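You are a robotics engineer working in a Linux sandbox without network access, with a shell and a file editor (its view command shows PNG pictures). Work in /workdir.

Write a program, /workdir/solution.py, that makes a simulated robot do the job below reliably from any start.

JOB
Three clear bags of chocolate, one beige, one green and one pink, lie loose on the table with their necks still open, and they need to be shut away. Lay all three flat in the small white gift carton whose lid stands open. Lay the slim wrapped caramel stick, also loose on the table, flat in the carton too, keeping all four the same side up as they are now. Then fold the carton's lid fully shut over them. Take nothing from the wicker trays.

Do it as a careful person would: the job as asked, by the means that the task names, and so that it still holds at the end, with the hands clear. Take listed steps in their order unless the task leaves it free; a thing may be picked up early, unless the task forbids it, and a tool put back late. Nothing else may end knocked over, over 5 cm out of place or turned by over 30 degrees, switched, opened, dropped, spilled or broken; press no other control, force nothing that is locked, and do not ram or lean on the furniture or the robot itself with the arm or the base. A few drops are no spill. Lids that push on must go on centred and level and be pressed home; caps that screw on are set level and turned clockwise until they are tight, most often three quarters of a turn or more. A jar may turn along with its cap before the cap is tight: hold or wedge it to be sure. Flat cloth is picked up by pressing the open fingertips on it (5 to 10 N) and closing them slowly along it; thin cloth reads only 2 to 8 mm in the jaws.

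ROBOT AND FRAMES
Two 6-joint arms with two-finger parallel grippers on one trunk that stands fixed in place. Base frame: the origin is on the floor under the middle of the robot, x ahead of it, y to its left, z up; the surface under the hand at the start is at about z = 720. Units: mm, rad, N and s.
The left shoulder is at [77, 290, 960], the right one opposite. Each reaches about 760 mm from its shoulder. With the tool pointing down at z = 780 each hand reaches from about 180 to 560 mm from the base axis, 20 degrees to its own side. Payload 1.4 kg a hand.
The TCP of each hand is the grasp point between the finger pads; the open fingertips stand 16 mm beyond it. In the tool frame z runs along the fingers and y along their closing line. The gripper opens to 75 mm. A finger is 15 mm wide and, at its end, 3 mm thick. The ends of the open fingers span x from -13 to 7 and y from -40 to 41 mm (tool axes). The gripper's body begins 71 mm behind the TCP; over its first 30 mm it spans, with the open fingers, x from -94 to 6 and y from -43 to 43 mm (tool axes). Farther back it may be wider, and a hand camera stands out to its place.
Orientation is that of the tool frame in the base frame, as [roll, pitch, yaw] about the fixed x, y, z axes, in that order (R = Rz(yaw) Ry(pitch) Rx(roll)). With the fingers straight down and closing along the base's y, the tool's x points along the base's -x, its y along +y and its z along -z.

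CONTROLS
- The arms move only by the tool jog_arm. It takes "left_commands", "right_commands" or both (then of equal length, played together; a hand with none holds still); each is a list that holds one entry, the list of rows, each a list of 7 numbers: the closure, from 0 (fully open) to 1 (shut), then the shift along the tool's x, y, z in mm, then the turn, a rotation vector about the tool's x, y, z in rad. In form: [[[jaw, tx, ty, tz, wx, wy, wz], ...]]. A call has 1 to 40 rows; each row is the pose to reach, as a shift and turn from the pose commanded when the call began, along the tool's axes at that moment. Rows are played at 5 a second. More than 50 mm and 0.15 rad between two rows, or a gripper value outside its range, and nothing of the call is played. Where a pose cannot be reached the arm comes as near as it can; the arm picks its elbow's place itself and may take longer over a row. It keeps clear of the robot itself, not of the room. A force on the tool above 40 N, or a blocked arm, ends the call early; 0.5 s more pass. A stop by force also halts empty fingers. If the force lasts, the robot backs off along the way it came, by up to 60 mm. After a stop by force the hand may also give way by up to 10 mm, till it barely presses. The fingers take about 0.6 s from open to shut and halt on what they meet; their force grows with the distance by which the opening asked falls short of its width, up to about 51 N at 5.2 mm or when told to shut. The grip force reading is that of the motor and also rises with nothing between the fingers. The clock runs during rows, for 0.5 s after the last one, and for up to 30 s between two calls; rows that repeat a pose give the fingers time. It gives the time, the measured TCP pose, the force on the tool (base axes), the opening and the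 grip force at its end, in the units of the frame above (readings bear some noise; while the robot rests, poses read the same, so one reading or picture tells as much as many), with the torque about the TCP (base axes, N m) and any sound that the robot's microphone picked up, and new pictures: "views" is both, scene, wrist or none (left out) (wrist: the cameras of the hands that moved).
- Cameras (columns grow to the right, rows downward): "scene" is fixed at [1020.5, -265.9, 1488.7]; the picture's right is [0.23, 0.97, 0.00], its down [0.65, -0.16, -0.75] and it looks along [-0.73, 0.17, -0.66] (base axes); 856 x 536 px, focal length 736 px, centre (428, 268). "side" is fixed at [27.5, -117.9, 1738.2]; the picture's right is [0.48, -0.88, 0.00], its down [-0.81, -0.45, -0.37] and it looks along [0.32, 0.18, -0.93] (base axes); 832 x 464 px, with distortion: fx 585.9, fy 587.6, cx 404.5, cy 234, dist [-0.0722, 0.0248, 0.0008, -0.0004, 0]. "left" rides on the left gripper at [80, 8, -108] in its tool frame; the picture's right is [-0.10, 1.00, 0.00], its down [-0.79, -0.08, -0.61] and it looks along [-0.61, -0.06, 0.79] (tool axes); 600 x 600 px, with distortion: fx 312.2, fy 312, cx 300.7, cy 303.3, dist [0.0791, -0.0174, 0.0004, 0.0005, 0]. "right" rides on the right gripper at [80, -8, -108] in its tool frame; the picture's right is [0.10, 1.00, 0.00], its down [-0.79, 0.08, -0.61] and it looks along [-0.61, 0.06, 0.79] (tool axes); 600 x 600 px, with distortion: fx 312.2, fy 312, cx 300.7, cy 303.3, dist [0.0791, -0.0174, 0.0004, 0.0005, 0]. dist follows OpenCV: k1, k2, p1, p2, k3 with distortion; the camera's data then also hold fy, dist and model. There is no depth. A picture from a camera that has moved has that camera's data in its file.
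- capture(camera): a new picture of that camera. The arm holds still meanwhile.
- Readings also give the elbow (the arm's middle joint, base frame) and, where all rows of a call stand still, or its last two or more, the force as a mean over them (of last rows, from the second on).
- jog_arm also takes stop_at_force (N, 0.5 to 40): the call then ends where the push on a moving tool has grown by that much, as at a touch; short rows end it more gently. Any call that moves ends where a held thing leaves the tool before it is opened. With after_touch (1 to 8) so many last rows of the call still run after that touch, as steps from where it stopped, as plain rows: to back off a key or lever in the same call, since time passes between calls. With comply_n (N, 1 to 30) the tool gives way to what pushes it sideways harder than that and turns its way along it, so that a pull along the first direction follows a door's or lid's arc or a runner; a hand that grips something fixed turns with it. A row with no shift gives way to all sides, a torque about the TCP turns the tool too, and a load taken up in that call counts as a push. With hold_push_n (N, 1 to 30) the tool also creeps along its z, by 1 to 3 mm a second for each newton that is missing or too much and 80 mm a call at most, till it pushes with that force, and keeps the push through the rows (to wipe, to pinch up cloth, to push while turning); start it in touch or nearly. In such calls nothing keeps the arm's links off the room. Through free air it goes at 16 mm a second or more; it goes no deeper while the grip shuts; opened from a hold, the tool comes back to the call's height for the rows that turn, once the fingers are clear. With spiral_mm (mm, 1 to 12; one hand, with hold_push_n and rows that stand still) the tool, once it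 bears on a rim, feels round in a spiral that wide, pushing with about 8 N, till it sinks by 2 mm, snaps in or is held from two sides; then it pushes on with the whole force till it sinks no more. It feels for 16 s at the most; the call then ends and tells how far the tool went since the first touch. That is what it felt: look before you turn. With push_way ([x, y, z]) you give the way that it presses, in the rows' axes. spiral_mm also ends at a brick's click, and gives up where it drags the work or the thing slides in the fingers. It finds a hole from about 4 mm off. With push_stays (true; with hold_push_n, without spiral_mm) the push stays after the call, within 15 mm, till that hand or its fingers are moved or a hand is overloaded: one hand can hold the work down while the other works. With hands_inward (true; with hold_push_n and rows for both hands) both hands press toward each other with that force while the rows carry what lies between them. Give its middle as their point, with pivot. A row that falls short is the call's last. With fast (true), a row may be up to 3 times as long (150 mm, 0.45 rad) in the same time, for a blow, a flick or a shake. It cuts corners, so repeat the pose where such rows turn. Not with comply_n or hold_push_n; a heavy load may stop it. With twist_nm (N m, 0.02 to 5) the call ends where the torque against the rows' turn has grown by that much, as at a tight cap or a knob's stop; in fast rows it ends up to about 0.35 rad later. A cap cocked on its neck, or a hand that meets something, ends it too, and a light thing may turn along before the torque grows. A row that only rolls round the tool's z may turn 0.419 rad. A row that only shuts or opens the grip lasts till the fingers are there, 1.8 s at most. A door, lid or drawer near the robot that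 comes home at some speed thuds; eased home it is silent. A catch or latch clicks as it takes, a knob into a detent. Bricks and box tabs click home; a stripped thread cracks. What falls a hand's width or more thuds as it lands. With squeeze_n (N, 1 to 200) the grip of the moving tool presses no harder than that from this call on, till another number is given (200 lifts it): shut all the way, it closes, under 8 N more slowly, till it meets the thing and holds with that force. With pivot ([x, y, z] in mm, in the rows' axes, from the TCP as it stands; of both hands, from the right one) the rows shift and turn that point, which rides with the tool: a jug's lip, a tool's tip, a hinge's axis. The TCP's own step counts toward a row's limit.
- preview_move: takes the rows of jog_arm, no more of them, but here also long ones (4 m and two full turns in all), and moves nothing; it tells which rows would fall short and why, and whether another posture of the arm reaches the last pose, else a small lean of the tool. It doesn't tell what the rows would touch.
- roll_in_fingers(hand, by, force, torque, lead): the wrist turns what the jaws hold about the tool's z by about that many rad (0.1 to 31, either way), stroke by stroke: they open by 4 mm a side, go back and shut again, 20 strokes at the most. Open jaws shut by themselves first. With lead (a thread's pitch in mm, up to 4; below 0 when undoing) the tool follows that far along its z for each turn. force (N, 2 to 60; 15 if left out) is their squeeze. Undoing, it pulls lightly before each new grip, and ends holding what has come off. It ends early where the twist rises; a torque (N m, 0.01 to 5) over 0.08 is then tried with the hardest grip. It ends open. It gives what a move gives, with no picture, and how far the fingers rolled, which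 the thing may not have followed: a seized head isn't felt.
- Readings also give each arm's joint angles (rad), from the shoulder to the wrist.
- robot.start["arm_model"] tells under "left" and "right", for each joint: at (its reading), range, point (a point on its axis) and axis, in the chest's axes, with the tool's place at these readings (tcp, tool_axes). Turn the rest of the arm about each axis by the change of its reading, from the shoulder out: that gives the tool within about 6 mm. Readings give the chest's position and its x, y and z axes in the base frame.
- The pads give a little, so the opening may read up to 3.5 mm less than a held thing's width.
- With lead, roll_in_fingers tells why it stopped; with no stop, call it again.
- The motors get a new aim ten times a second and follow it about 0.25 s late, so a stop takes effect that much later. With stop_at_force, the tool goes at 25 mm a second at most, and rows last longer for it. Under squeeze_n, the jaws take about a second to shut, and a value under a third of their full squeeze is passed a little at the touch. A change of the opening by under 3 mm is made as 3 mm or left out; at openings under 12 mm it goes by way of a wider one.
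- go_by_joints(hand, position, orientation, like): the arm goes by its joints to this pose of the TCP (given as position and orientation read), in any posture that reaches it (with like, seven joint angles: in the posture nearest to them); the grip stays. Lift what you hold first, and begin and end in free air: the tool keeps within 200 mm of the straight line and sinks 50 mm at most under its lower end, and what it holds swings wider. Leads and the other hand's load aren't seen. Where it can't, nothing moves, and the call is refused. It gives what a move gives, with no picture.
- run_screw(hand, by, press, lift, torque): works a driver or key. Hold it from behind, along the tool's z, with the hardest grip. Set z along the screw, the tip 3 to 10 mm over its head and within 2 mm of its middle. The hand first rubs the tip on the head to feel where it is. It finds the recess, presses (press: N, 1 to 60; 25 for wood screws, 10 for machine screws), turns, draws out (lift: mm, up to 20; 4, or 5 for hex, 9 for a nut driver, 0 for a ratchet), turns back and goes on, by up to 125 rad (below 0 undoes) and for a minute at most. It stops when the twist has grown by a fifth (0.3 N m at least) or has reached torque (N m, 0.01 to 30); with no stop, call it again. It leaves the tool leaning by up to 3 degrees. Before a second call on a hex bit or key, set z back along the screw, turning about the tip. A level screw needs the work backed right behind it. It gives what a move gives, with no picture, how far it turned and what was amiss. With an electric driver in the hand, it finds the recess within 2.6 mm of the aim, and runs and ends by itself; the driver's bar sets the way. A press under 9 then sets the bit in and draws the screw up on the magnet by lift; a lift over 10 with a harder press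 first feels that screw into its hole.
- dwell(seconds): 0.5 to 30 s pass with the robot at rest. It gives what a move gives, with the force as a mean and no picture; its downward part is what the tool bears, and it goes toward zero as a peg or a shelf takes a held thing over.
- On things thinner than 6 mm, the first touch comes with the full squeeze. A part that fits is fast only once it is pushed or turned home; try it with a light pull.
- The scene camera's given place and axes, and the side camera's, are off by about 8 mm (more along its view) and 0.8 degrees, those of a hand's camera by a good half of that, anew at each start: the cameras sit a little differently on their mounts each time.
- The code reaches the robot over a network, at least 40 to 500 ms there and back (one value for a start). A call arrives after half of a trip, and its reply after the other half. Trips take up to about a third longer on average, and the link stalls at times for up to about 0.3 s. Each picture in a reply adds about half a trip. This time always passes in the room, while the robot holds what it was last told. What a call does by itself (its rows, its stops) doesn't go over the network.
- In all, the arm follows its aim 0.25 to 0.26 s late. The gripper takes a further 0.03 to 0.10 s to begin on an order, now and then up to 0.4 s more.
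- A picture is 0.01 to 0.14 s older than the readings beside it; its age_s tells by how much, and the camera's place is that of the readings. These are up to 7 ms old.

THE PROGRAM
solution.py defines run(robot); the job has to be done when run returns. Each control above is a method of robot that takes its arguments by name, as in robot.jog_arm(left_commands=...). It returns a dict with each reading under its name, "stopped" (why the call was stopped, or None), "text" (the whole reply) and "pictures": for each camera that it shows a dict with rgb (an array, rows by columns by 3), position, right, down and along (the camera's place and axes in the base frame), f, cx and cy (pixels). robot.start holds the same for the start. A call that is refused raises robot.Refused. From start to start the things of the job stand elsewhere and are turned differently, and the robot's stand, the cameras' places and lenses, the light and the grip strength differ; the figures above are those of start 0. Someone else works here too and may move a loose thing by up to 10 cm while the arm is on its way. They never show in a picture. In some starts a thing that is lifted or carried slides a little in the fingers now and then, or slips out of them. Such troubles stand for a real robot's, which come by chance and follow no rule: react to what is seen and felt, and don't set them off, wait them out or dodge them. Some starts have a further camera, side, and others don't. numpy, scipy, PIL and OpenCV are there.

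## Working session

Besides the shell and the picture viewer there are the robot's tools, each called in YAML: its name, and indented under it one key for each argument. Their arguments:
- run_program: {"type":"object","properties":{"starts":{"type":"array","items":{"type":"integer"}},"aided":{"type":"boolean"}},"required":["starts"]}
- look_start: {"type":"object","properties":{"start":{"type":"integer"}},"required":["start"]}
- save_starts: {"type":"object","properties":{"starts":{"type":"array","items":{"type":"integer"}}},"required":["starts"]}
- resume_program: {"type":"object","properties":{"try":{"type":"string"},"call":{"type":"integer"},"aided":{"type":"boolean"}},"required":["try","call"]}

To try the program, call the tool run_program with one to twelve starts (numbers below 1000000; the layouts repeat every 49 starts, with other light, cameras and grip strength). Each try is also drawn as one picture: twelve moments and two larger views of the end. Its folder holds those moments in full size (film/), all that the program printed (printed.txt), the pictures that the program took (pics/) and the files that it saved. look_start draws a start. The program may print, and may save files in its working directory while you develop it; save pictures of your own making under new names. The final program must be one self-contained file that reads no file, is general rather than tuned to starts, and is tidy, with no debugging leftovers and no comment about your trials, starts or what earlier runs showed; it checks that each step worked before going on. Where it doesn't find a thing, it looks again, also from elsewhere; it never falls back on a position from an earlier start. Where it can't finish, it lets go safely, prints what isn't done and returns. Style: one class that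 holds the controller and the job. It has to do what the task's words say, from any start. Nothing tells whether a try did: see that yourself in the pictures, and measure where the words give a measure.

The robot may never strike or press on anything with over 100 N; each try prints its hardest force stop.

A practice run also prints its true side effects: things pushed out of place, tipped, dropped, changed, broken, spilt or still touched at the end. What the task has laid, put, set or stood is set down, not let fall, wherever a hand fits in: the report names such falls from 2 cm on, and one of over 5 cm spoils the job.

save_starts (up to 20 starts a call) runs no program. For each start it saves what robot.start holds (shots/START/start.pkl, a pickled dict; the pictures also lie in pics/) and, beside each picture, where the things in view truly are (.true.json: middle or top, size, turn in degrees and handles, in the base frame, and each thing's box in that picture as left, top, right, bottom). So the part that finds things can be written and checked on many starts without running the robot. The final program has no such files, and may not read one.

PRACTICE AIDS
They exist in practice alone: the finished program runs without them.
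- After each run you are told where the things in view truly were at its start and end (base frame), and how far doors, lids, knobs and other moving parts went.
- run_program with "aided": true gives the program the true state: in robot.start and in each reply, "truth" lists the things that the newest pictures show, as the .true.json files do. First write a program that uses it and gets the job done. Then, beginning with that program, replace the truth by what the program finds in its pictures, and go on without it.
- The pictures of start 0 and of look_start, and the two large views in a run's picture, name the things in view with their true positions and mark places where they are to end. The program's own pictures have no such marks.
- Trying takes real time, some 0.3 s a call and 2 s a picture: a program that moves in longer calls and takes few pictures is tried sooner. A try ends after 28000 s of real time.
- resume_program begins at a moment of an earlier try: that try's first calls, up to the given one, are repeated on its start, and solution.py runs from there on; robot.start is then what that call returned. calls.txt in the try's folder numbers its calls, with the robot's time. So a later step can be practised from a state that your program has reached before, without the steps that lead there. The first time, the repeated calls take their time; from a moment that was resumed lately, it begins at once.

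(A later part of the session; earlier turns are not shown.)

```bash
cd /workdir && cat src/a_head.py src/b_geo.py src/c_arm.py
```

```text
"""Lay three chocolate bags and a caramel stick in a gift carton and fold its lid shut.

The carton, whose shape is known, also serves to calibrate each arm and its camera. Every
packet is found again from close by before it is gripped, and is set down on a stack in the
middle of the carton. Poses are 4 x 4 matrices in the base frame; units are mm, rad and N.
"""
from itertools import product
from types import SimpleNamespace as Record

import cv2
import numpy as np
from numpy.linalg import inv, norm
from scipy.optimize import least_squares
from scipy.spatial.transform import Rotation

DEG = np.pi / 180
HANDS = {"left": 1, "right": -1}

# The table's height, and the middle and half sizes of the area that is searched.
TABLE = 720.0
AREA_MIDDLE, AREA = (480, 30), (360, 660)

# The carton's frame lies on the table under its middle, with x toward the hinge.
HALF_WIDTH, HALF_LENGTH, RIM, FLOOR = 54.7, 79.7, 38.0, 4.0
LID, FLAP, LID_OPEN = 110.5, 17.0, 120 * DEG

# A packet's frame lies under its middle, with x toward the neck. Film and sweet are half
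# sizes; the sweet's middle lies at x = sweet_at. Closing jaws straighten it from up to skew.
BAG = Record(name="bag", film=(63, 23), sweet=(36.5, 16), sweet_at=-20,
             grip=43.5, thick=8.5, skew=30 * DEG)
STICK = Record(name="caramel stick", film=(57, 14), sweet=(32.5, 6), sweet_at=-13,
               grip=28.5, thick=7.0, skew=45 * DEG)

# The arm: which readings are joints, their lag by friction, the links' masses (kg), the
# joints' usual give under load (rad per N m) and the usual error of their readings.
JOINTS = [0, 1, 3, 4, 5, 6]
LAG = np.array([4.0, 7.5, 6.3, 4.2, 4.5, 4.3]) * 1e-3
MASSES = np.array([0, 1.47, 0.98, 0.47, 0.4, 0.7])
SAG = np.array([0, 2, 1, 10, 12, 0]) * 1e-3
MISREAD = np.array([1, 1, 1, 2.5, 2.5, 2.5]) * DEG

# The hand in its tool frame: the widest opening, the point of touch, the corners of a finger
# as the camera sees it, and balls (x, y, z, radius) that fill a finger and the rest.
JAW = 75.0
TIP = np.array([4.0, 0, 16])
FINGER_OUTLINE = np.array([[9, -1, 16], [9, 4, 16], [-13, -1, 10], [-38, -1, -25],
                           [-60, -1, -60], [7, 33, -58]])
FINGER_BALLS = np.array([[2, 2, 12, 4], [-7, 2, 11, 4], [0, 3, 0, 6], [-14, 3, -2, 6],
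                         [-2, 4, -18, 8], [-25, 4, -18, 8], [-4, 5, -38, 11], [-42, 5, -38, 11],
                         [-8, 5, -60, 15], [-42, 5, -60, 15], [-70, 5, -64, 14]])
TIP_BALLS = 12
PALM_BALLS = np.array([[x, y, -82, 20] for x in (-14, -74) for y in (-27, 0, 27)]
                      + [[-44, 0, z, 36] for z in (-110, -140, -170)]
                      + [[80, 0, -113, 22], [50, 0, -122, 12], [20, 0, -128, 12]])

# The robot's base plate, with the room that the robot keeps round it: middle and half sizes.
BASE_PLATE = (0, 0, 810), (168, 450, 52)

# How far the jaws part to let go.
RELEASE = 10.0

def pose(position=(0, 0, 0), turn=(0, 0, 0)):
    """Poses from positions and rotation vectors, which broadcast against each other."""
    position, turn = np.broadcast_arrays(np.asarray(position, float), np.asarray(turn, float))
    out = np.zeros(position.shape[:-1] + (4, 4))
    rotation = Rotation.from_rotvec(turn.reshape(-1, 3).copy()).as_matrix()
    out[..., :3, :3] = rotation.reshape(out.shape[:-2] + (3, 3))
    out[..., :3, 3], out[..., 3, 3] = position, 1
    return out


def shift(x=0.0, y=0.0, z=0.0):
    return pose(np.stack(np.broadcast_arrays(x, y, z), -1))


def spin(axis, angle):
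    return pose(turn=np.multiply.outer(angle, np.eye(3)["xyz".index(axis)]))


def on_table(x, y, yaw):
    return shift(x, y, TABLE) @ spin("z", yaw)


def from_axes(position, axes):
    return pose(position, Rotation.from_matrix(np.transpose(axes)).as_rotvec())


def hand_pose(frame, facing=0.0, pitch=0.0, lean=0.0):
    """Tool poses with the fingertips at a frame's origin; pitch swings them the way they face."""
    return frame @ spin("z", facing) @ spin("x", lean) @ spin("y", np.pi - pitch) @ pose(-TIP)


def yaw_of(frame):
    return np.arctan2(frame[..., 1, 0], frame[..., 0, 0])


def levelled(frame):
    return on_table(frame[0, 3], frame[1, 3], yaw_of(frame))


def turn_of(frame):
    return Rotation.from_matrix(frame[..., :3, :3]).as_rotvec()


def apart(one, other):
    """Distance between two frames as seen from above."""
    return norm(one[..., :2, 3] - other[..., :2, 3], axis=-1)


def carry(frame, points):
    """Points (n x 3) given in one frame or many, expressed in the parent frame."""
    return points @ np.swapaxes(frame[..., :3, :3], -1, -2) + frame[..., None, :3, 3]


def place_of(frame, point):
    return frame[..., :3, :3] @ point + frame[..., :3, 3]


def angle_about(axis, one, other):
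    """The turn about a unit axis that takes one direction to the other."""
    return np.arctan2(np.cross(one, other) @ axis,
                      (one * other).sum(-1) - (one @ axis) * (other @ axis))


def wrap(angle, period=2 * np.pi):
    return (angle + period / 2) % period - period / 2


def ramp(value, zero, one):
    return np.clip((value - zero) / (one - zero), 0, 1)


def grid(*axes):
    """All combinations of the given values, one flat array for each axis."""
    return [a.ravel().astype(float) for a in np.meshgrid(*axes, indexing="ij")]


def span(limit, step):
    return np.arange(-int(limit / step), int(limit / step) + 1) * step


def project(view, points, camera=None):
    """Pixels at which a view shows the points."""
    camera = view.camera if camera is None else camera
    local = (points - camera[:3, 3]) @ camera[:3, :3]
    depth = np.maximum(local[..., 2], 1e-3)
    x, y = np.clip(local[..., 0] / depth, -1.5, 1.5), np.clip(local[..., 1] / depth, -1.5, 1.5)
    k1, k2, p1, p2, k3 = view.dist
    r = np.minimum(x * x + y * y, 2.5)
    gain = 1 + r * (k1 + r * (k2 + r * k3))
    return np.stack([x * gain + 2 * p1 * x * y + p2 * (r + 2 * x * x),
                     y * gain + 2 * p2 * x * y + p1 * (r + 2 * y * y)], -1) * view.f + view.centre


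def sample(image, pixels, outside=0.0):
    """Values of an image at a list or a table of pixels."""
    table = pixels.reshape(-1, pixels.shape[-2], 2).astype(np.float32)
    values = cv2.remap(image, table, None, cv2.INTER_LINEAR, borderValue=outside)
    return values.reshape(pixels.shape[:-1] + image.shape[2:])


def blur(image, sigma):
    return cv2.GaussianBlur(image.astype(np.float32), (0, 0), sigma)


def cover(mask, pixels):
    """Mark the convex hull of the pixels in a mask."""
    cv2.fillConvexPoly(mask, cv2.convexHull(np.round(pixels).astype(np.int32)), 1)


def carton_faces(lid):
    """Corners of the four walls, the floor, the lid and its flap in the carton's frame."""
    foot = np.array([[1, 1, 0], [1, -1, 0], [-1, -1, 0], [-1, 1, 0]]) * [HALF_WIDTH, HALF_LENGTH, 0]
    rim = foot + [0, 0, RIM]
    out, inward = np.array([[-np.cos(lid), 0, np.sin(lid)], [-np.sin(lid), 0, -np.cos(lid)]])
    fold = rim[:2] + (LID - 2.3) * out + [[0, -2, 0], [0, 2, 0]]
    walls = [[foot[i], foot[i - 1], rim[i - 1], rim[i]] for i in range(4)]
    return np.array(walls + [foot + [0, 0, 2],
                             [rim[0], rim[1], rim[1] + LID * out, rim[0] + LID * out],
                             [fold[0], fold[1], fold[1] + FLAP * inward, fold[0] + FLAP * inward]])


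def unobstructed(points, eye, lid):
    """Which points the carton leaves in sight of the eye (all in the carton's frame)."""
    rays = eye - points
    rays = rays / norm(rays, axis=-1, keepdims=True)
    free = np.ones(rays.shape[:-1], bool)
    for face in carton_faces(lid):
        sides = face[[1, 3]] - face[0]
        normal = np.cross(*sides)
        far = ((face[0] - points) @ normal) / (rays @ normal + 1e-9)
        hit = (points + far[..., None] * rays - face[0]) @ sides.T / (sides ** 2).sum(1)
        free &= ~((far > 0.5) & (abs(hit - 0.5) < 0.5).all(-1))
    return free


def carton_edges(eye, lid):
    """Points on the carton's edges that the eye can see, and the edges' directions there."""
    faces = carton_faces(lid)
    lines = [wall[pair] for wall in faces[:4] for pair in ([0, 1], [2, 3], [0, 3])]
    lines += [faces[5][pair] for pair in ([1, 2], [2, 3], [3, 0])] + [faces[6][[2, 3]]]
    points, along = [], []
    for a, b in lines:
        count = int(norm(b - a) / 8)
        points += [a + (b - a) * (i + 0.5) / count for i in range(count)]
        along += [(b - a) / norm(b - a)] * count
    seen = unobstructed(np.array(points), eye, lid)
    return np.array(points)[seen], np.array(along)[seen]



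class CartonPacker:
    """The robot's controller and the job. A step that fails raises RuntimeError."""

    def __init__(self, robot):
        self.robot, self.readings = robot, dict(robot.start)
        self.arms = {hand: self.make_arm(hand) for hand in HANDS}
        self.nudges = {name: np.eye(4) for name in robot.start["pictures"] if name not in HANDS}
        self.carton = self.clutter = self.bare = None
        self.loose, self.packed, self.tried = [], [], []

    # ------------------------------------------------------------------ the arm's geometry

    def make_arm(self, hand):
        start = self.readings
        model = {key: np.array(value) for key, value in start["arm_model"][hand].items()}
        chest = from_axes(start["chest position"], start["chest axes"])
        axes, points = model["axis"][JOINTS] @ chest[:3, :3].T, carry(chest, model["point"][JOINTS])
        axes /= norm(axes, axis=1, keepdims=True)
        twists = np.zeros((6, 4, 4))
        twists[:, :3, :3], twists[:, :3, 3] = np.cross(np.eye(3), axes[:, None]), np.cross(points, axes)
        tool = pose(start[f"{hand}_position"],
                    Rotation.from_euler("xyz", start[f"{hand}_orientation"]).as_rotvec())
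        mount = inv(tool) @ self.camera_pose(start["pictures"][hand])
        return Record(hand=hand, axes=axes, points=points, twists=twists,
                      at=model["at"][JOINTS], limits=model["range"][JOINTS].T,
                      tool=chest @ from_axes(model["tcp"], model["tool_axes"]),
                      wrist=points[5] + axes[5] * (axes[5] @ (points[4] - points[5])),
                      given_mount=mount, mount=mount, offset=np.zeros(6), sag=SAG,
                      lead=np.zeros(6), jaw=start[f"{hand}_width"], held=None)

    def joints(self, arm):
        return np.array(self.readings[f"{arm.hand}_joint angles"])[JOINTS]

    def opening(self, arm):
        return self.readings[f"{arm.hand}_width"]

    @staticmethod
    def chain(arm, joints):
        """Tool pose, joint points and joint axes of the ideal arm at these angles."""
        turn = (joints - arm.at)[..., None, None]
        links = np.eye(4) + np.sin(turn) * arm.twists + (1 - np.cos(turn)) * (arm.twists @ arm.twists)
        for i in range(1, 6):
            links[..., i, :, :] = links[..., i - 1, :, :] @ links[..., i, :, :]
        points, axes = (np.einsum("...jab,jb->...ja", links[..., :3, :3], vectors)
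                        for vectors in (arm.points, arm.axes))
        return links[..., 5, :, :] @ arm.tool, points + links[..., :3, 3], axes

    def misreading(self, arm, joints):
        """What the true joint angles have over those read: an offset, and sag under weight."""
        tool, points, axes = self.chain(arm, joints)
        middles = (points + np.concatenate([points[..., 1:, :], tool[..., None, :3, 3]], -2)) / 2
        arms = (np.triu(np.ones((6, 6))) * MASSES) @ middles
        arms -= np.cumsum(MASSES[::-1])[::-1, None] * points
        return arm.offset + arm.sag * (np.cross(arms, [0, 0, -9.81e-3]) * axes).sum(-1)

    def tool_at(self, arm, joints=None):
        """The true tool pose at these readings, or at the present ones."""
        joints = self.joints(arm) if joints is None else joints
        return self.chain(arm, joints + self.misreading(arm, joints))[0]

    def joints_for(self, arm, tool):
        """Readings nearest to these true tool poses, and the room left to the arm's limits."""
        (pan, tilt, _, _, lean, roll), (base, shoulder, elbow, hinge) = arm.axes, arm.points[:4]

        def tilted(angle):
            return pose(turn=np.multiply.outer(angle, tilt))[..., :3, :3]

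        motion = tool @ inv(arm.tool)
        heading = angle_about(pan, arm.wrist - base, place_of(motion, arm.wrist) - base)
        motion = pose(base, np.multiply.outer(-heading, pan)) @ pose(-base) @ motion
        pitch = angle_about(tilt, roll, motion[..., :3, :3] @ roll)
        goal = place_of(motion, arm.wrist) + tilted(pitch) @ (hinge - arm.wrist) - shoulder
        upper, fore = elbow - shoulder, hinge - elbow
        cosine = ((goal ** 2).sum(-1) - upper @ upper - fore @ fore) / (2 * norm(upper) * norm(fore))
        bend = np.arccos(np.clip(cosine, -1, 0.98)) - angle_about(tilt, upper, fore)
        lift = angle_about(tilt, upper + tilted(bend) @ fore, goal)
        rest = tilted(-pitch) @ motion[..., :3, :3]
        joints = wrap(arm.at + np.stack([heading, lift, bend, pitch - lift - bend,
                                         angle_about(lean, roll, rest @ roll),
                                         angle_about(roll, lean @ rest, lean)], -1))
        joints -= self.misreading(arm, joints)
        room = np.minimum(joints - arm.limits[0], arm.limits[1] - joints).min(-1)
        return np.clip(joints, *arm.limits), np.minimum(room, 0.98 - cosine)

    # ------------------------------------------------------------------ moving

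    def jog(self, arm, steps, **options):
        """Play tool poses, given from the one now commanded, with the jaws at arm.jaw."""
        origin = np.eye(4)
        for first in range(0, len(steps), 40):
            part = inv(origin) @ steps[first:first + 40]
            rows = np.c_[np.full(len(part), 1 - arm.jaw / JAW).clip(0, 1), part[:, :3, 3], turn_of(part)]
            self.readings.update(self.robot.jog_arm(**{f"{arm.hand}_commands": [rows.tolist()]}, **options))
            if self.readings["stopped"]:
                arm.lead = np.zeros(6)
                raise RuntimeError(f"the {arm.hand} arm was stopped: {self.readings['stopped']}")
            origin = origin @ part[-1]

    def follow(self, arm, waypoints, pace):
        """Go through joint angles, at most pace mm a row, leading each joint by its friction."""
        here = self.joints(arm)
        aims = [here + arm.lead]
        for there in waypoints:
            tools = self.chain(arm, np.linspace(here, there, 9))[0]
            steps = inv(tools[:-1]) @ tools[1:]
            length = 8 * max(norm(steps[:, :3, 3], axis=1).max(), 330 * norm(turn_of(steps), axis=1).max())
            eased = np.sin(np.linspace(0, np.pi / 2, int(length * np.pi / 2 / pace) + 2)[1:]) ** 2
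            arm.lead = np.where(abs(there - here) > 1e-3, np.sign(there - here) * LAG,
                                arm.lead.clip(-LAG, LAG))
            aims += list(here + eased[:, None] * (there - here) + arm.lead)
            here = there
        tools = self.chain(arm, np.clip(aims, *arm.limits))[0]
        self.jog(arm, inv(tools[0]) @ tools[1:])

    def slide(self, arm, tool, pace=16, within=2.0):
        """Move a short way through free air, and correct till the tool has arrived."""
        goal = self.joints_for(arm, tool)[0]
        for _ in range(3):
            self.follow(arm, [goal], pace)
            miss = norm(self.tool_at(arm)[:3, 3] - tool[:3, 3])
            if miss < within:
                return
        if miss > within + 4:
            raise RuntimeError(f"the {arm.hand} hand stays {miss:.0f} mm from its aim")

    def travel(self, arm, goal):
        """Go to joint angles round whatever stands in the way."""
        if abs(goal - self.joints(arm)).max() > 0.02:
            self.follow(arm, self.route(arm, goal), 28 if arm.held else 36)

    def lift(self, arm, height):
        self.follow(arm, self.joints_for(arm, shift(z=np.array([0.3, 1]) * height) @ self.tool_at(arm))[0], 16)

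    def lower(self, arm, tool, depths=(6, 10, 15)):
        """Sink onto whatever lies at the tool pose. Gives the height above it at the touch.

        The joints are soft, so an aim a few mm too deep presses lightly and leaves the tool
        short of it. That push is taken back once it has been felt.
        """
        for depth in depths:
            goal = self.joints_for(arm, shift(z=-depth) @ tool)[0]
            self.follow(arm, [goal], 6)
            height = self.tool_at(arm)[2, 3] - tool[2, 3]
            if height + depth > 3.5:
                arm.lead += goal - self.joints(arm)
                self.follow(arm, [self.joints(arm)], 6)
                return height
        raise RuntimeError(f"the {arm.hand} hand feels nothing under it")

    def set_jaw(self, arm, width):
        """Open or shut the jaws, gently, with the arm at rest."""
        if width != arm.jaw:
            rows, arm.jaw = 4 if width else 8, min(width, JAW)
            self.jog(arm, np.tile(np.eye(4), (rows, 1, 1)), squeeze_n=10)
```

```bash
cd /workdir && cat src/d_see.py
```

```text
    # ------------------------------------------------------------------ pictures

    def look(self, name):
        """A new picture, with its camera and with soft maps of what its pixels show."""
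        picture = self.robot.capture(camera=name)["pictures"][name]
        view = Record(name=name, hand=name in HANDS, ridges=None,
                      f=np.array([picture["f"], picture.get("fy", picture["f"])]),
                      centre=np.array([picture["cx"], picture["cy"]]) - 0.5,
                      dist=picture.get("dist", np.zeros(5)), rgb=blur(picture["rgb"], 0.7))
        view.hidden = np.zeros(view.rgb.shape[:2], np.float32)
        if view.hand:
            arm = self.arms[name]
            view.joints, view.camera = self.joints(arm), self.tool_at(arm) @ arm.mount
            view.hidden[int(project(view, np.array([6, 0, -55]), arm.mount)[1]):] = 1
            for side in (1, -1):
                finger = (FINGER_OUTLINE + [0, self.opening(arm) / 2, 0]) * [1, side, 1]
                cover(view.hidden, project(view, finger, arm.mount))
        else:
            view.camera = self.nudges[name] @ self.camera_pose(picture)
        red, green, blue = np.moveaxis(np.log(view.rgb + 12), 2, 0)
        yellow, warm, light = (red + green) / 2 - blue, red - green, view.rgb.max(2)
        wood = (yellow > 0.45) & (warm > 0) & (warm < 0.6 * yellow) & (light > 90)
        tone, warmth, view.light = ([np.median(m[wood]) for m in (yellow, warm, light)]
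                                    if wood.sum() > 2000 else (0.85, 0.22, 200))
        view.pale = 1 - yellow / tone
        view.rosy = warm - warmth * yellow / tone
        lit = ramp(light / view.light, 0.3, 0.45)
        bleached = ramp(view.pale, 0.36, 0.54)
        tinted = np.maximum(ramp(view.pale, 0.93, 0.85), ramp(abs(view.rosy), 0.06, 0.12))
        view.wood = lit * (1 - bleached) * ramp(abs(view.rosy), 0.2, 0.12)
        view.film = lit * bleached * tinted
        view.white = lit * bleached * (1 - tinted)
        view.hidden[light < 0.22 * view.light] = 1
        view.hidden = cv2.dilate(view.hidden, np.ones((5, 5)))
        return view

    @staticmethod
    def camera_pose(picture):
        return from_axes(picture["position"], [picture[axis] for axis in ("right", "down", "along")])

    # ------------------------------------------------------------------ seeing the carton

    @staticmethod
    def ridge_maps(view):
        """Soft maps of the picture's edges, one for each of eight directions."""
        if view.ridges is None:
            shade = np.dstack([np.log(view.rgb.mean(2) + 12), 0.9 * view.pale])
            gx, gy = (cv2.Sobel(shade, -1, i, 1 - i, scale=1 / 8) for i in (1, 0))
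            maps = []
            for angle in np.arange(8) * np.pi / 8:
                c, s = float(np.cos(angle)), float(np.sin(angle))
                across = norm(c * gx + s * gy, axis=2) - 1.5 * norm(c * gy - s * gx, axis=2)
                edge = ramp(across, 0.005, 0.06) * (1 - view.hidden)
                maps.append(np.pad(blur(edge, 3 if view.hand else 2), 1))
            view.ridges = np.array(maps)
        return view.ridges

    def align_carton(self, view, frame, lids, reach, swing, heights=(0,)):
        """The carton's frame and lid angle near a guess that best meet the picture's edges."""
        ridges = self.ridge_maps(view)
        offsets = np.stack(grid(span(reach, 4), span(reach, 4), heights), -1)
        best = (-1, frame, lids[0])
        for yaw, lid in product(span(swing, 3 * DEG), lids):
            turned = frame @ spin("z", yaw)
            points, along = carton_edges((inv(turned) @ view.camera)[:3, 3], lid)
            way = project(view, carry(turned, points + along)) - project(view, carry(turned, points))
            layer = np.round(np.arctan2(-way[:, 0], way[:, 1]) * 8 / np.pi).astype(int) % 8
            pixels = project(view, carry(turned, points) + offsets[:, None]) + 1.5
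            column = np.clip(pixels[..., 0], 0, ridges.shape[2] - 1).astype(int)
            row = np.clip(pixels[..., 1], 0, ridges.shape[1] - 1).astype(int)
            score = ridges[layer, row, column].sum(1) / np.sqrt(len(points))
            if score.max() > best[0]:
                best = (score.max(), pose(offsets[score.argmax()]) @ turned, lid)
        return best[1:]

    @staticmethod
    def nearest_edges(view, points, ahead, width):
        """For model edge points: the picture's edge nearby, its normal, weight and visibility."""
        pixels = project(view, points)
        way = project(view, ahead) - pixels
        way /= norm(way, axis=1, keepdims=True) + 1e-9
        normal, steps = way[:, ::-1] * [1, -1], span(width + 1, 0.25)
        lines = pixels[:, None] + steps[:, None] * normal[:, None]
        colour = np.mean([sample(view.rgb, lines + i * way[:, None]) for i in range(-2, 3)], 0)
        shade = colour @ [[1 / 3, 0.75], [1 / 3, 0.75], [1 / 3, -1.5]]
        slope = norm(shade[:, 4:] - shade[:, :-4], axis=2) / (colour.mean((1, 2))[:, None] + 20)
        clear = sample(view.hidden, lines, 1.0).max(1) < 0.01
        steps = steps[2:-2]
        peak = (slope * np.exp(-0.25 * (steps / width) ** 2)).argmax(1)
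        weight = ramp(slope[np.arange(len(peak)), peak], 0.01, 0.05)
        weight *= clear & (abs(steps[peak]) < width)
        return pixels + steps[peak, None] * normal, normal, weight, clear

    def fit_carton(self, view, frame, lid, doubt=1.0):
        """Refine the carton's frame and lid angle; doubt scales how far it may leave the table."""
        play = np.array([1e3, 1e3, doubt, 0.003 * doubt, 0.003 * doubt, 10, DEG])
        state = np.zeros(7)
        for width in (9, 6, 4, 3, 2) if view.hand else (5, 3, 2, 2):
            now, angle = frame @ pose(state[:3], state[3:6]), lid + state[6]
            points, along = carton_edges((inv(now) @ view.camera)[:3, 3], angle)
            target, normal, weight, clear = self.nearest_edges(
                view, carry(now, points), carry(now, points + along), width)
            swing = np.cross([0, 1, 0], points - [HALF_WIDTH, 0, RIM])
            swing[points[:, 2] < RIM + 1e-3] = 0

            def misfit(x):
                placed = carry(frame @ pose(x[:3], x[3:6]), points + swing * (lid + x[6] - angle))
                across = ((project(view, placed) - target) * normal).sum(1)
                return np.r_[weight * np.arctan(across * 3 / width) * width / 3, x / play]

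            found = least_squares(misfit, state, x_scale=[1, 1, 1] + [0.005] * 4, max_nfev=15)
            state = found.x
        met = (weight > 0.3) & (abs(found.fun[:-7]) < 0.75 * weight)
        return Record(frame=frame @ pose(state[:3], state[3:6]), lid=lid + state[6], met=met.sum(),
                      share=met.sum() / max(clear.sum(), 1),
                      spread=np.linalg.pinv(found.jac.T @ found.jac, hermitian=True)[:6, :6])

    def carton_guesses(self, views, lid):
        """Frames at which the views agree on something pale of the carton's shape, best first."""
        x, y, yaw = grid(np.arange(200, 700, 14), np.arange(-350, 420, 14), np.arange(24) * 15 * DEG)
        frames, faces = on_table(x, y, yaw), carton_faces(lid)
        opening = faces[4] + [0, 0, RIM - 12]
        points = np.array([f[0] + u * (f[1] - f[0]) + v * (f[3] - f[0]) for f in (opening, faces[5])
                           for u in (0.08, 0.36, 0.64, 0.92) for v in (0.1, 0.5, 0.9)])
        points, score = carry(frames, points), np.zeros(len(x))
        for view in views:
            vote = (view.white + 0.7 * view.film - view.wood) * (1 - view.hidden)
            vote = blur(vote, 3) * (0.5 if view.hand else 1)
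            score += np.concatenate([sample(vote, project(view, part)).mean(1)
                                     for part in np.array_split(points, 8)])
        guesses = []
        for _ in range(8):
            i = score.argmax()
            guesses.append(frames[i])
            score[(apart(frames, frames[i]) < 50) & (abs(wrap(yaw - yaw[i])) < 40 * DEG)] = -9
        return guesses

    def search_carton(self, views):
        """The carton as the views show it, wherever it stands; None if they don't."""
        lid, fits = self.carton.lid if self.carton else LID_OPEN, []
        for guess in self.carton_guesses(views, lid):
            fits += [self.fit_carton(v, *self.align_carton(v, guess, [lid], 40, 21.5 * DEG)) for v in views]
            if any(fit.met > 100 and fit.share > 0.88 for fit in fits):
                break
        return self.best_fit(fits, 0.6)

    @staticmethod
    def best_fit(fits, share):
        """The best of the fits that meet at least this share of the edges in sight, or None."""
        return max((fit for fit in fits if fit.share > share and fit.met > 25),
                   key=lambda fit: fit.met * fit.share ** 2, default=None)

    def track_carton(self, views):
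        """Bring the carton's place up to date; if it was moved, search with every camera."""
        frame, lid = self.carton.frame, self.carton.lid
        fit = self.best_fit([self.fit_carton(v, *self.align_carton(v, frame, [lid], 12, 3.5 * DEG))
                             for v in views], 0.7)
        fit = fit or self.search_carton([self.look(name) for name in (*self.nudges, *HANDS)])
        if not fit:
            raise RuntimeError("the carton is not to be seen")
        self.carton = Record(frame=levelled(fit.frame), lid=fit.lid)

    # ------------------------------------------------------------------ seeing the packets

    def top_view(self, view, frame, half_x, half_y, step=1):
        """Pixels of a grid on a frame's plane (rows along x), and which of them are out of sight."""
        x, y = np.meshgrid(span(half_x, step), span(half_y, step), indexing="ij")
        points = carry(frame, np.dstack([x, y, 0 * x]))
        pixels, into = project(view, points), inv(self.carton.frame)
        free = unobstructed(carry(into, points[1::3, 1::3]), (into @ view.camera)[:3, 3], self.carton.lid)
        behind = cv2.dilate(cv2.resize(np.float32(~free), x.shape[::-1]), np.ones((5, 5)))
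        return pixels, np.maximum(sample(view.hidden, pixels, 1.0), behind)

    def in_carton(self, frame):
        return (abs((inv(self.carton.frame) @ frame)[:2, 3]) < [HALF_WIDTH, HALF_LENGTH]).all()

    def spot_packets(self, view):
        """Everything on the table that a view shows to be a bag or a stick."""
        step = 3
        pixels, hidden = self.top_view(view, shift(*AREA_MIDDLE, TABLE + 4), *AREA, step)
        wood, film, white = (sample(m, pixels) * (1 - hidden)
                             for m in (view.wood, view.film, view.white))
        other = 1 - wood - film - white - hidden
        within = film + 0.2 * white - wood - other
        around = wood + 0.5 * (white + hidden) - 0.5 * (other + film)
        x, y = np.meshgrid(span(81, step), span(81, step), indexing="ij")
        yaws, found = np.arange(20) * np.pi / 20, []
        for shape in (BAG, STICK):
            scores = []
            for yaw in yaws:
                beyond = np.maximum(abs(x * np.cos(yaw) + y * np.sin(yaw)) - shape.film[0],
                                    abs(y * np.cos(yaw) - x * np.sin(yaw)) - shape.film[1])
                core, ring = beyond < -1, (beyond > 3) & (beyond < 12)
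                scores.append(cv2.filter2D(within, -1, core / core.sum())
                              + cv2.filter2D(around, -1, ring / ring.sum()))
            score, turn = np.max(scores, 0), np.argmax(scores, 0)
            for _ in range(6):
                i, j = np.unravel_index(score.argmax(), score.shape)
                if score[i, j] < 1.15:
                    break
                place = AREA_MIDDLE + (np.array([i, j]) - np.array(score.shape) // 2) * step
                packet = self.fit_packet(view, shape, on_table(*place, yaws[turn[i, j]]))
                packet.score = packet.outline + packet.sweet + score[i, j] - 1
                found.append(packet)
                cv2.circle(score, (int(j), int(i)), 14, 0, -1)
        return found

    def fit_packet(self, view, shape, frame, reach=12, swing=9 * DEG, film=1.0, either_way=True):
        """Refine a packet's frame, within its plane, on the edges of its film and its sweet."""
        half_x, half_y = (int(half) + reach + 10 for half in shape.film)
        window = np.s_[half_x - reach:half_x + reach + 1, half_y - reach:half_y + reach + 1]
        shade = np.dstack([np.log(view.rgb.mean(2) + 12), 1.5 * view.rosy, 0.7 * view.pale])
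        eye = (inv(frame) @ view.camera)[:3, 3]

        def border(maps, middle, size):
            """Mean of four edge maps (-x, +x, -y, +y) along a rectangle's sides, for each shift."""
            total = 0
            for edge, (axis, sign) in zip(maps, product((0, 1), (-1, 1))):
                length = 2 * int(size[1 - axis] - 2) + 1
                line = cv2.blur(edge.astype(np.float32), (1, length) if axis else (length, 1))
                at = middle + sign * size[axis] * np.eye(2)[axis]
                moved = cv2.warpAffine(line, np.array([[1, 0, -at[1]], [0, 1, -at[0]]]),
                                       line.shape[::-1])
                total = total + moved[window] * (0.3 if axis else 0.2)
            return total

        def slopes(image):
            return [cv2.Sobel(image, -1, i, 1 - i, scale=1 / 8) for i in (0, 1)]

        best = Record(total=-1)
        for yaw in span(swing, 1.5 * DEG):
            turned = frame @ spin("z", yaw)
            pixels, hidden = self.top_view(view, turned @ shift(z=3), half_x, half_y)
            rise = slopes(sample(np.minimum(view.pale, 0.8), pixels))
            outline = border([np.tanh(np.maximum(sign * g, 0) / 0.09) * (1 - hidden)
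                              for g in rise for sign in (1, -1)], 0, shape.film)
            pixels, hidden = self.top_view(view, turned @ shift(z=shape.thick - 1), half_x, half_y)
            gx, gy = (norm(g, axis=2) for g in slopes(sample(shade, pixels)))
            ends, sides = (np.tanh(np.maximum(a - b, 0) / 0.05) * (1 - hidden)
                           for a, b in ((gx, gy), (gy, gx)))
            for way in (1, -1) if either_way else (1,):
                # The sweet's outline takes in those of its sides that face the camera.
                top = np.outer([-1, 1], shape.sweet) + [way * shape.sweet_at, 0]
                corners = np.vstack([top, top + (eye[:2] - top) * (shape.thick - 3) / eye[2]])
                size = np.ptp(corners, axis=0) / 2
                sweet = border([ends, ends, sides, sides], corners.min(0) + size, size)
                total = blur(film * outline + sweet, 0.8)
                i, j = np.unravel_index(total.argmax(), total.shape)
                if total[i, j] > best.total:
                    at = turned @ shift(i - reach, j - reach) @ spin("z", (way < 0) * np.pi)
                    best = Record(frame=at, shape=shape, total=total[i, j], view=view.name,
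                                  outline=outline[i, j], sweet=sweet[i, j])
        top = best.frame @ shift(shape.sweet_at, 0, shape.thick - 1)
        pixels, hidden = self.top_view(view, top, shape.sweet[0] - 3, shape.sweet[1] - 2)
        best.rosy, best.pale = (np.median(sample(m, pixels)) for m in (view.rosy, view.pale))
        return best

    def note_packets(self, views):
        """Replace the list of loose packets by what the views show, the clearest first."""
        self.loose = []
        for packet in sorted((p for v in views for p in self.spot_packets(v)), key=lambda p: -p.score):
            offsets = [abs((inv(other.frame) @ packet.frame)[:2, 3]) for other in self.loose]
            if (packet.score > 1.25 and not self.in_carton(packet.frame)
                    and not any((offset < [85, 34]).all() for offset in offsets)):
                self.loose.append(packet)

    def map_clutter(self, views):
        """Map the height up to which no view has seen bare table through each spot."""
        x, y = np.meshgrid(*(middle + span(half, 10) for middle, half in zip(AREA_MIDDLE, AREA)), indexing="ij")
        points, layers = np.dstack([x, y, TABLE + 0 * x]), []
        woods = [cv2.erode(blur(view.wood * (1 - view.hidden), 1.5), np.ones((3, 3))) for view in views]
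        for height in range(0, 260, 20):
            layers.append(np.all([sample(wood, project(view, points + [0, 0, height])) < 0.8
                                  for view, wood in zip(views, woods)], 0))
        table = np.zeros(x.shape, np.uint8)
        cover(table, np.argwhere(~layers[0])[:, ::-1])
        known = [(p.frame, (*p.shape.film, 1)) for p in self.loose]
        known.append((self.carton.frame @ shift(30), (HALF_WIDTH + 30, HALF_LENGTH, 1)))
        height = 20.0 * np.cumprod(layers, 0).sum(0) * (self.gap(points[..., None, :], 20, known) > 0)
        self.clutter = np.where(table, cv2.dilate(height * table, np.ones((3, 3))), 1)
```

```bash
cd /workdir && cat src/e_plan.py
```

```text
    # ------------------------------------------------------------------ keeping clear

    def balls(self, arm, joints, opening, held=None):
        """Middles and radii of balls that fill the fingers (tips first), the hand and its load."""
        tool, points, _ = self.chain(arm, joints + self.misreading(arm, joints))
        fingers = np.vstack(FINGER_BALLS[:, None] * [[1, 1, 1, 1], [1, -1, 1, 1]])
        balls = np.vstack([fingers, PALM_BALLS])
        if held:
            x, y = grid(np.linspace(-1, 1, 7), (-1, 1))
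            rim = np.c_[x * (held.shape.film[0] - 4), y * (held.shape.film[1] - 4), 4 + 0 * x]
            balls = np.vstack([balls, np.c_[carry(held.frame, rim), 4 + 0 * x]])
        middles = np.concatenate([carry(tool, balls[:, :3]), points[..., 3:5, :]], -2)
        spread = np.multiply.outer(opening / 2, np.sign(fingers[:, 1:2]))
        middles[..., :len(fingers), :] += spread * tool[..., None, :3, 1]
        return middles, np.r_[balls[:, 3], 46, 48]

    def carton_boxes(self, lid):
        """Frames and half sizes of the carton's walls, lid and flap."""
        boxes = []
        for face in carton_faces(lid)[[0, 1, 2, 3, 5, 6]]:
            sides = face[[1, 3]] - face[0]
            u, v = sides / norm(sides, axis=1, keepdims=True)
            boxes.append((self.carton.frame @ from_axes(face.mean(0), [u, v, np.cross(u, v)]),
                          np.r_[norm(sides, axis=1) / 2, 1]))
        return boxes

    def obstacles(self, arm, but=None):
        """Frames and half sizes of boxes round the robot itself and the loose packets."""
        boxes = [(pose(BASE_PLATE[0]), BASE_PLATE[1]), (pose(arm.points[0]), (60, 60, 300))]
        boxes += [(self.tool_at(other) @ shift(z=-110), (120, 70, 130))
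                  for other in self.arms.values() if other is not arm]
        return boxes + [(p.frame, (*p.shape.film, p.shape.thick)) for p in self.loose if p is not but]

    @staticmethod
    def gap(middles, radii, boxes):
        """The least distance from the balls to any of the boxes."""
        least = np.inf
        for frame, half in boxes:
            beyond = np.maximum(abs((middles - frame[:3, 3]) @ frame[:3, :3]) - half, 0)
            least = np.minimum(least, np.einsum("...a,...a", beyond, beyond))
        return (np.sqrt(least) - radii).min(-1)

    def intrusion(self, middles, radii):
        """How deep the balls reach into space that other things on the table may fill."""
        if self.clutter is None:
            return np.zeros(middles.shape[:-2])
        height = self.clutter[self.cells(middles)]
        return np.maximum((height > 25) * (TABLE + height - middles[..., 2] + radii), 0).max(-1)

    @staticmethod
    def cells(points):
        """Where points lie in the maps of the table, whose cells are 10 mm wide."""
        cell = np.round((np.clip(points[..., :2] - AREA_MIDDLE, np.negative(AREA), AREA) + AREA) / 10)
        return cell[..., 0].astype(int), cell[..., 1].astype(int)

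    def route(self, arm, goal):
        """Joint angles along a short, low and clear way to the goal."""
        start = self.joints(arm)
        rise, fall, x, y = grid((0, 45, 100, 160), (0, 45, 100, 160), span(110, 110), span(110, 110))
        first = self.joints_for(arm, shift(z=rise) @ self.tool_at(arm, start))[0]
        last = self.joints_for(arm, shift(z=fall) @ self.tool_at(arm, goal))[0]
        middle = self.joints_for(arm, shift(x, y) @ self.tool_at(arm, (first + last) / 2))[0]
        ways = np.broadcast_arrays(start, first, middle, last, goal)
        joints = np.concatenate([np.linspace(a, b, count, axis=1)
                                 for a, b, count in zip(ways, ways[1:], (7, 14, 14, 7))], 1)
        middles, radii = self.balls(arm, joints, self.opening(arm), arm.held)
        boxes = self.obstacles(arm) + [(pose(), (2000, 2000, TABLE))]
        gap = self.gap(middles, radii, boxes + (self.carton_boxes(self.carton.lid) if self.carton else []))
        length = norm(np.diff(middles[:, :, 0], axis=1), axis=-1).sum(1)
        cost = (length + 20 * np.maximum(25 - gap.min(1), 0) + 10 * np.maximum(25 - gap, 0).mean(1)
                + 8 * self.intrusion(middles, radii).max(1))
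        cost[gap.min(1) < min(8, gap[0, 0] - 1, gap[0, -1] - 1)] = np.inf
        if not np.isfinite(cost.min()):
            raise RuntimeError(f"the {arm.hand} arm has no clear way")
        return [way[cost.argmin()] for way in ways[1:]]

    # ------------------------------------------------------------------ choosing poses

    def strain(self, arm, joints, room, gap, intrusion):
        """Cost of postures near the arm's limits, near obstacles or like ones that failed."""
        cost = 2 * ramp(room, 0.2, 0) ** 2 + 4 * ramp(gap, 16, 0) ** 2 + intrusion / 10
        for hand, tried in self.tried:
            cost = cost + (hand == arm.hand) * ramp(abs(joints - tried).max(-1), 0.3, 0)
        return np.where((gap > 2) & (room > 0.02), cost, np.inf)

    def rate(self, arm, tools, opening, rise, but=None):
        """Cost of coming straight down by rise to each tool pose; infinite where that can't be."""
        joints, room = self.joints_for(arm, tools)
        cost, near = np.full(room.shape, np.inf), room > 0.03
        if near.any():
            way, room = self.joints_for(arm, shift(z=np.linspace(0, rise, 4)) @ tools[near][:, None])
            middles, radii = self.balls(arm, way, np.broadcast_to(opening, near.shape)[near][:, None])
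            gap = self.gap(middles, radii, self.obstacles(arm, but) + self.carton_boxes(self.carton.lid))
            gap = np.minimum(gap, (middles[..., 2] - radii - TABLE + 4)[..., TIP_BALLS:].min(-1)).min(1)
            cost[near] = self.strain(arm, joints[near], room.min(1), gap, self.intrusion(middles[:, 0], radii))
        return cost

    def viewpoints(self, arm, target, distances=(290, 360, 450), margin=70):
        """Roomy postures in which the hand's camera sees the target past the fingers, best first."""
        facing, pitch, lean, far = grid(np.arange(24) * 15 * DEG, np.arange(-15, 46, 15) * DEG,
                                        np.arange(-1, 2) * 25 * DEG, distances)
        sight = carry(arm.mount, np.outer(far, [0, -np.sin(20 * DEG), np.cos(20 * DEG)]))
        joints, room = self.joints_for(arm, hand_pose(pose(target), facing, pitch, lean) @ pose(TIP - sight))
        middles, radii = self.balls(arm, joints, JAW)
        good = ((room > 0.1) & ((middles[..., 2] - radii).min(1) > TABLE + 1.8 * margin)
                & (self.gap(middles, radii, self.obstacles(arm)) > margin / 2)
                & (self.intrusion(middles, radii) == 0))
        if self.carton:
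            into = inv(self.carton.frame)
            eyes = (into @ self.tool_at(arm, joints) @ arm.mount)[:, :3, 3]
            good &= self.gap(middles, radii, self.carton_boxes(self.carton.lid)) > margin
            good &= unobstructed(place_of(into, target), eyes, self.carton.lid)
        if self.clutter is None:
            good &= norm((middles - arm.points[0])[..., :2], axis=-1).max(1) < 460
        if not good.any():
            raise RuntimeError(f"the {arm.hand} hand has nowhere to look from")
        return joints[good][np.argsort((far / 200 + abs(lean) + pitch - room)[good])]

    def berths(self, shape):
        """Frames in which a packet may come down on the stack in the carton, and their costs."""
        side, swing, roll, nod = grid((-1, 1), np.arange(-2, 3) * 8 * DEG,
                                      np.arange(-2, 3) * 6 * DEG, np.arange(-1, 2) * 4 * DEG)
        height = self.stack_height() + abs(roll) * shape.film[1] + abs(nod) * shape.film[0] / 2
        frames = (self.carton.frame @ spin("z", side * np.pi / 2 + swing) @ shift(3, 0, height)
                  @ spin("x", roll) @ spin("y", nod))
        return frames, (abs(swing) / 12 + abs(roll) / 6 + abs(nod) / 3) / DEG

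    def stack_height(self):
        return FLOOR + sum(packet.shape.thick for packet in self.packed)

    def free_spots(self, packet):
        """Frames on bare table where a packet can wait for a better grip."""
        spots = on_table(*grid(np.arange(280, 600, 60), np.arange(-240, 370, 60), np.arange(8) * np.pi / 4))
        bare = cv2.dilate(self.clutter, cv2.getStructuringElement(cv2.MORPH_ELLIPSE, (13, 13))) == 0
        boxes = self.obstacles(self.arms["left"], packet) + self.carton_boxes(self.carton.lid)
        return spots[bare[self.cells(spots[:, :3, 3])] & (self.gap(spots[:, None, :3, 3], 80, boxes) > 0)]

    def plan_grip(self, packet):
        """The hand and grip that best bring a packet into the carton, or else to a spot between."""
        shape, arms = packet.shape, list(self.arms.values())
        along, facing, pitch = (a[:, None] for a in grid((-45, -28, -12, 5, 20), (0, np.pi),
                                                         np.arange(-37.5, 46, 7.5) * DEG))
        skew, lean, spare = grid(np.linspace(-1, 1, 7) * shape.skew, np.arange(-1, 2) * 4 * DEG, (26, 12))
        opening = np.minimum(shape.grip / np.cos(skew) + 20 * np.tan(abs(skew)) + spare, JAW)
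        holds, grips = hand_pose(shift(along), facing, pitch), hand_pose(shift(along), facing + skew, pitch, lean)
        awkward = ((pitch - 8 * DEG) / (35 * DEG)) ** 2 + ((along + 12) / 28) ** 2
        berths, price = self.berths(shape)
        take = np.array([self.rate(arm, packet.frame @ grips, opening, 60, packet) for arm in arms])
        take += awkward + 1.5 * abs(skew / shape.skew) ** 1.5 + abs(lean) / (4 * DEG) + (spare < 20)
        put = np.array([self.rate(arm, berths @ holds, shape.grip + RELEASE, 50, packet) for arm in arms])
        onward, spots = (put + price).min(2, keepdims=True), [None]
        if (take + onward).min() > 3.5:
            spots += list(self.free_spots(packet))
            rests = [np.array([self.rate(arm, spot @ holds, JAW, 60, packet) for arm in arms])
                     for spot in spots[1:]]
            onward = np.dstack([onward] + [3 + rest + (rest + awkward + onward).min() for rest in rests])
        cost = take.min(2) + onward.min(2)
        if not np.isfinite(cost.min()):
            raise RuntimeError(f"no grip brings the {shape.name} to the carton")
        i, j = np.unravel_index(cost.argmin(), cost.shape)
        return Record(cost=cost.min(), arm=arms[i], hold=holds[j, 0], spot=spots[onward[i, j].argmin()],
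                      grip=grips[j, take[i, j].argmin()], opening=opening[take[i, j].argmin()])

    def plan_fold(self):
        """The hand, and the tool poses in which its shut fingers lead the lid's edge down."""
        offset, facing, pitch, lean = grid((-45, 0, 45), np.arange(24) * 15 * DEG,
                                           np.arange(-20, 41, 12) * DEG, np.arange(-2, 3) * 15 * DEG)
        hands, lid = hand_pose(np.eye(4), facing, pitch, lean), self.carton.lid
        angles = np.linspace(lid, min(lid, 6 * DEG), int(lid / (10 * DEG)) + 2)
        slant = np.arctan2(-hands[:, 2, 2], hands[:, 0, 2])[:, None]
        edge = shift(HALF_WIDTH - LID * np.cos(angles), offset[:, None], RIM + 3 + LID * np.sin(angles))
        lap = np.minimum(angles, slant)
        arcs = edge @ shift(18 * np.cos(lap), 0, -18 * np.sin(lap)) @ hands[:, None]
        start = shift(32 * np.sin(lid), 0, 20 * max(np.cos(lid), 0)) @ arcs[:, :1]
        tools, costs = self.carton.frame @ np.concatenate([start, arcs], 1), []
        for arm in self.arms.values():
            joints, room = self.joints_for(arm, tools[:, 1:])
            cost = np.where(room.min(1) > 0.03, self.rate(arm, tools[:, 0], 0.0, 30), np.inf)
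            near = np.isfinite(cost)
            middles, radii = self.balls(arm, joints[near], 0.0)
            gaps = [self.gap(middles[:, i, TIP_BALLS:], radii[TIP_BALLS:],
                             self.obstacles(arm) + self.carton_boxes(angle)) for i, angle in enumerate(angles)]
            cost[near] += self.strain(arm, joints[near, 0], room[near].min(1), np.min(gaps, 0),
                                      self.intrusion(middles, radii).max(1))
            costs.append(cost + abs(offset) / 60 + 2 * (1 + hands[:, 2, 2]) + np.maximum(hands[:, 0, 0], 0)
                         + 2 * np.maximum(hands[:, 0, 2], 0))
        if not np.isfinite(np.min(costs)):
            raise RuntimeError("no hand reaches round the lid")
        i, j = np.unravel_index(np.argmin(costs), np.shape(costs))
        return list(self.arms.values())[i], tools[j]
```

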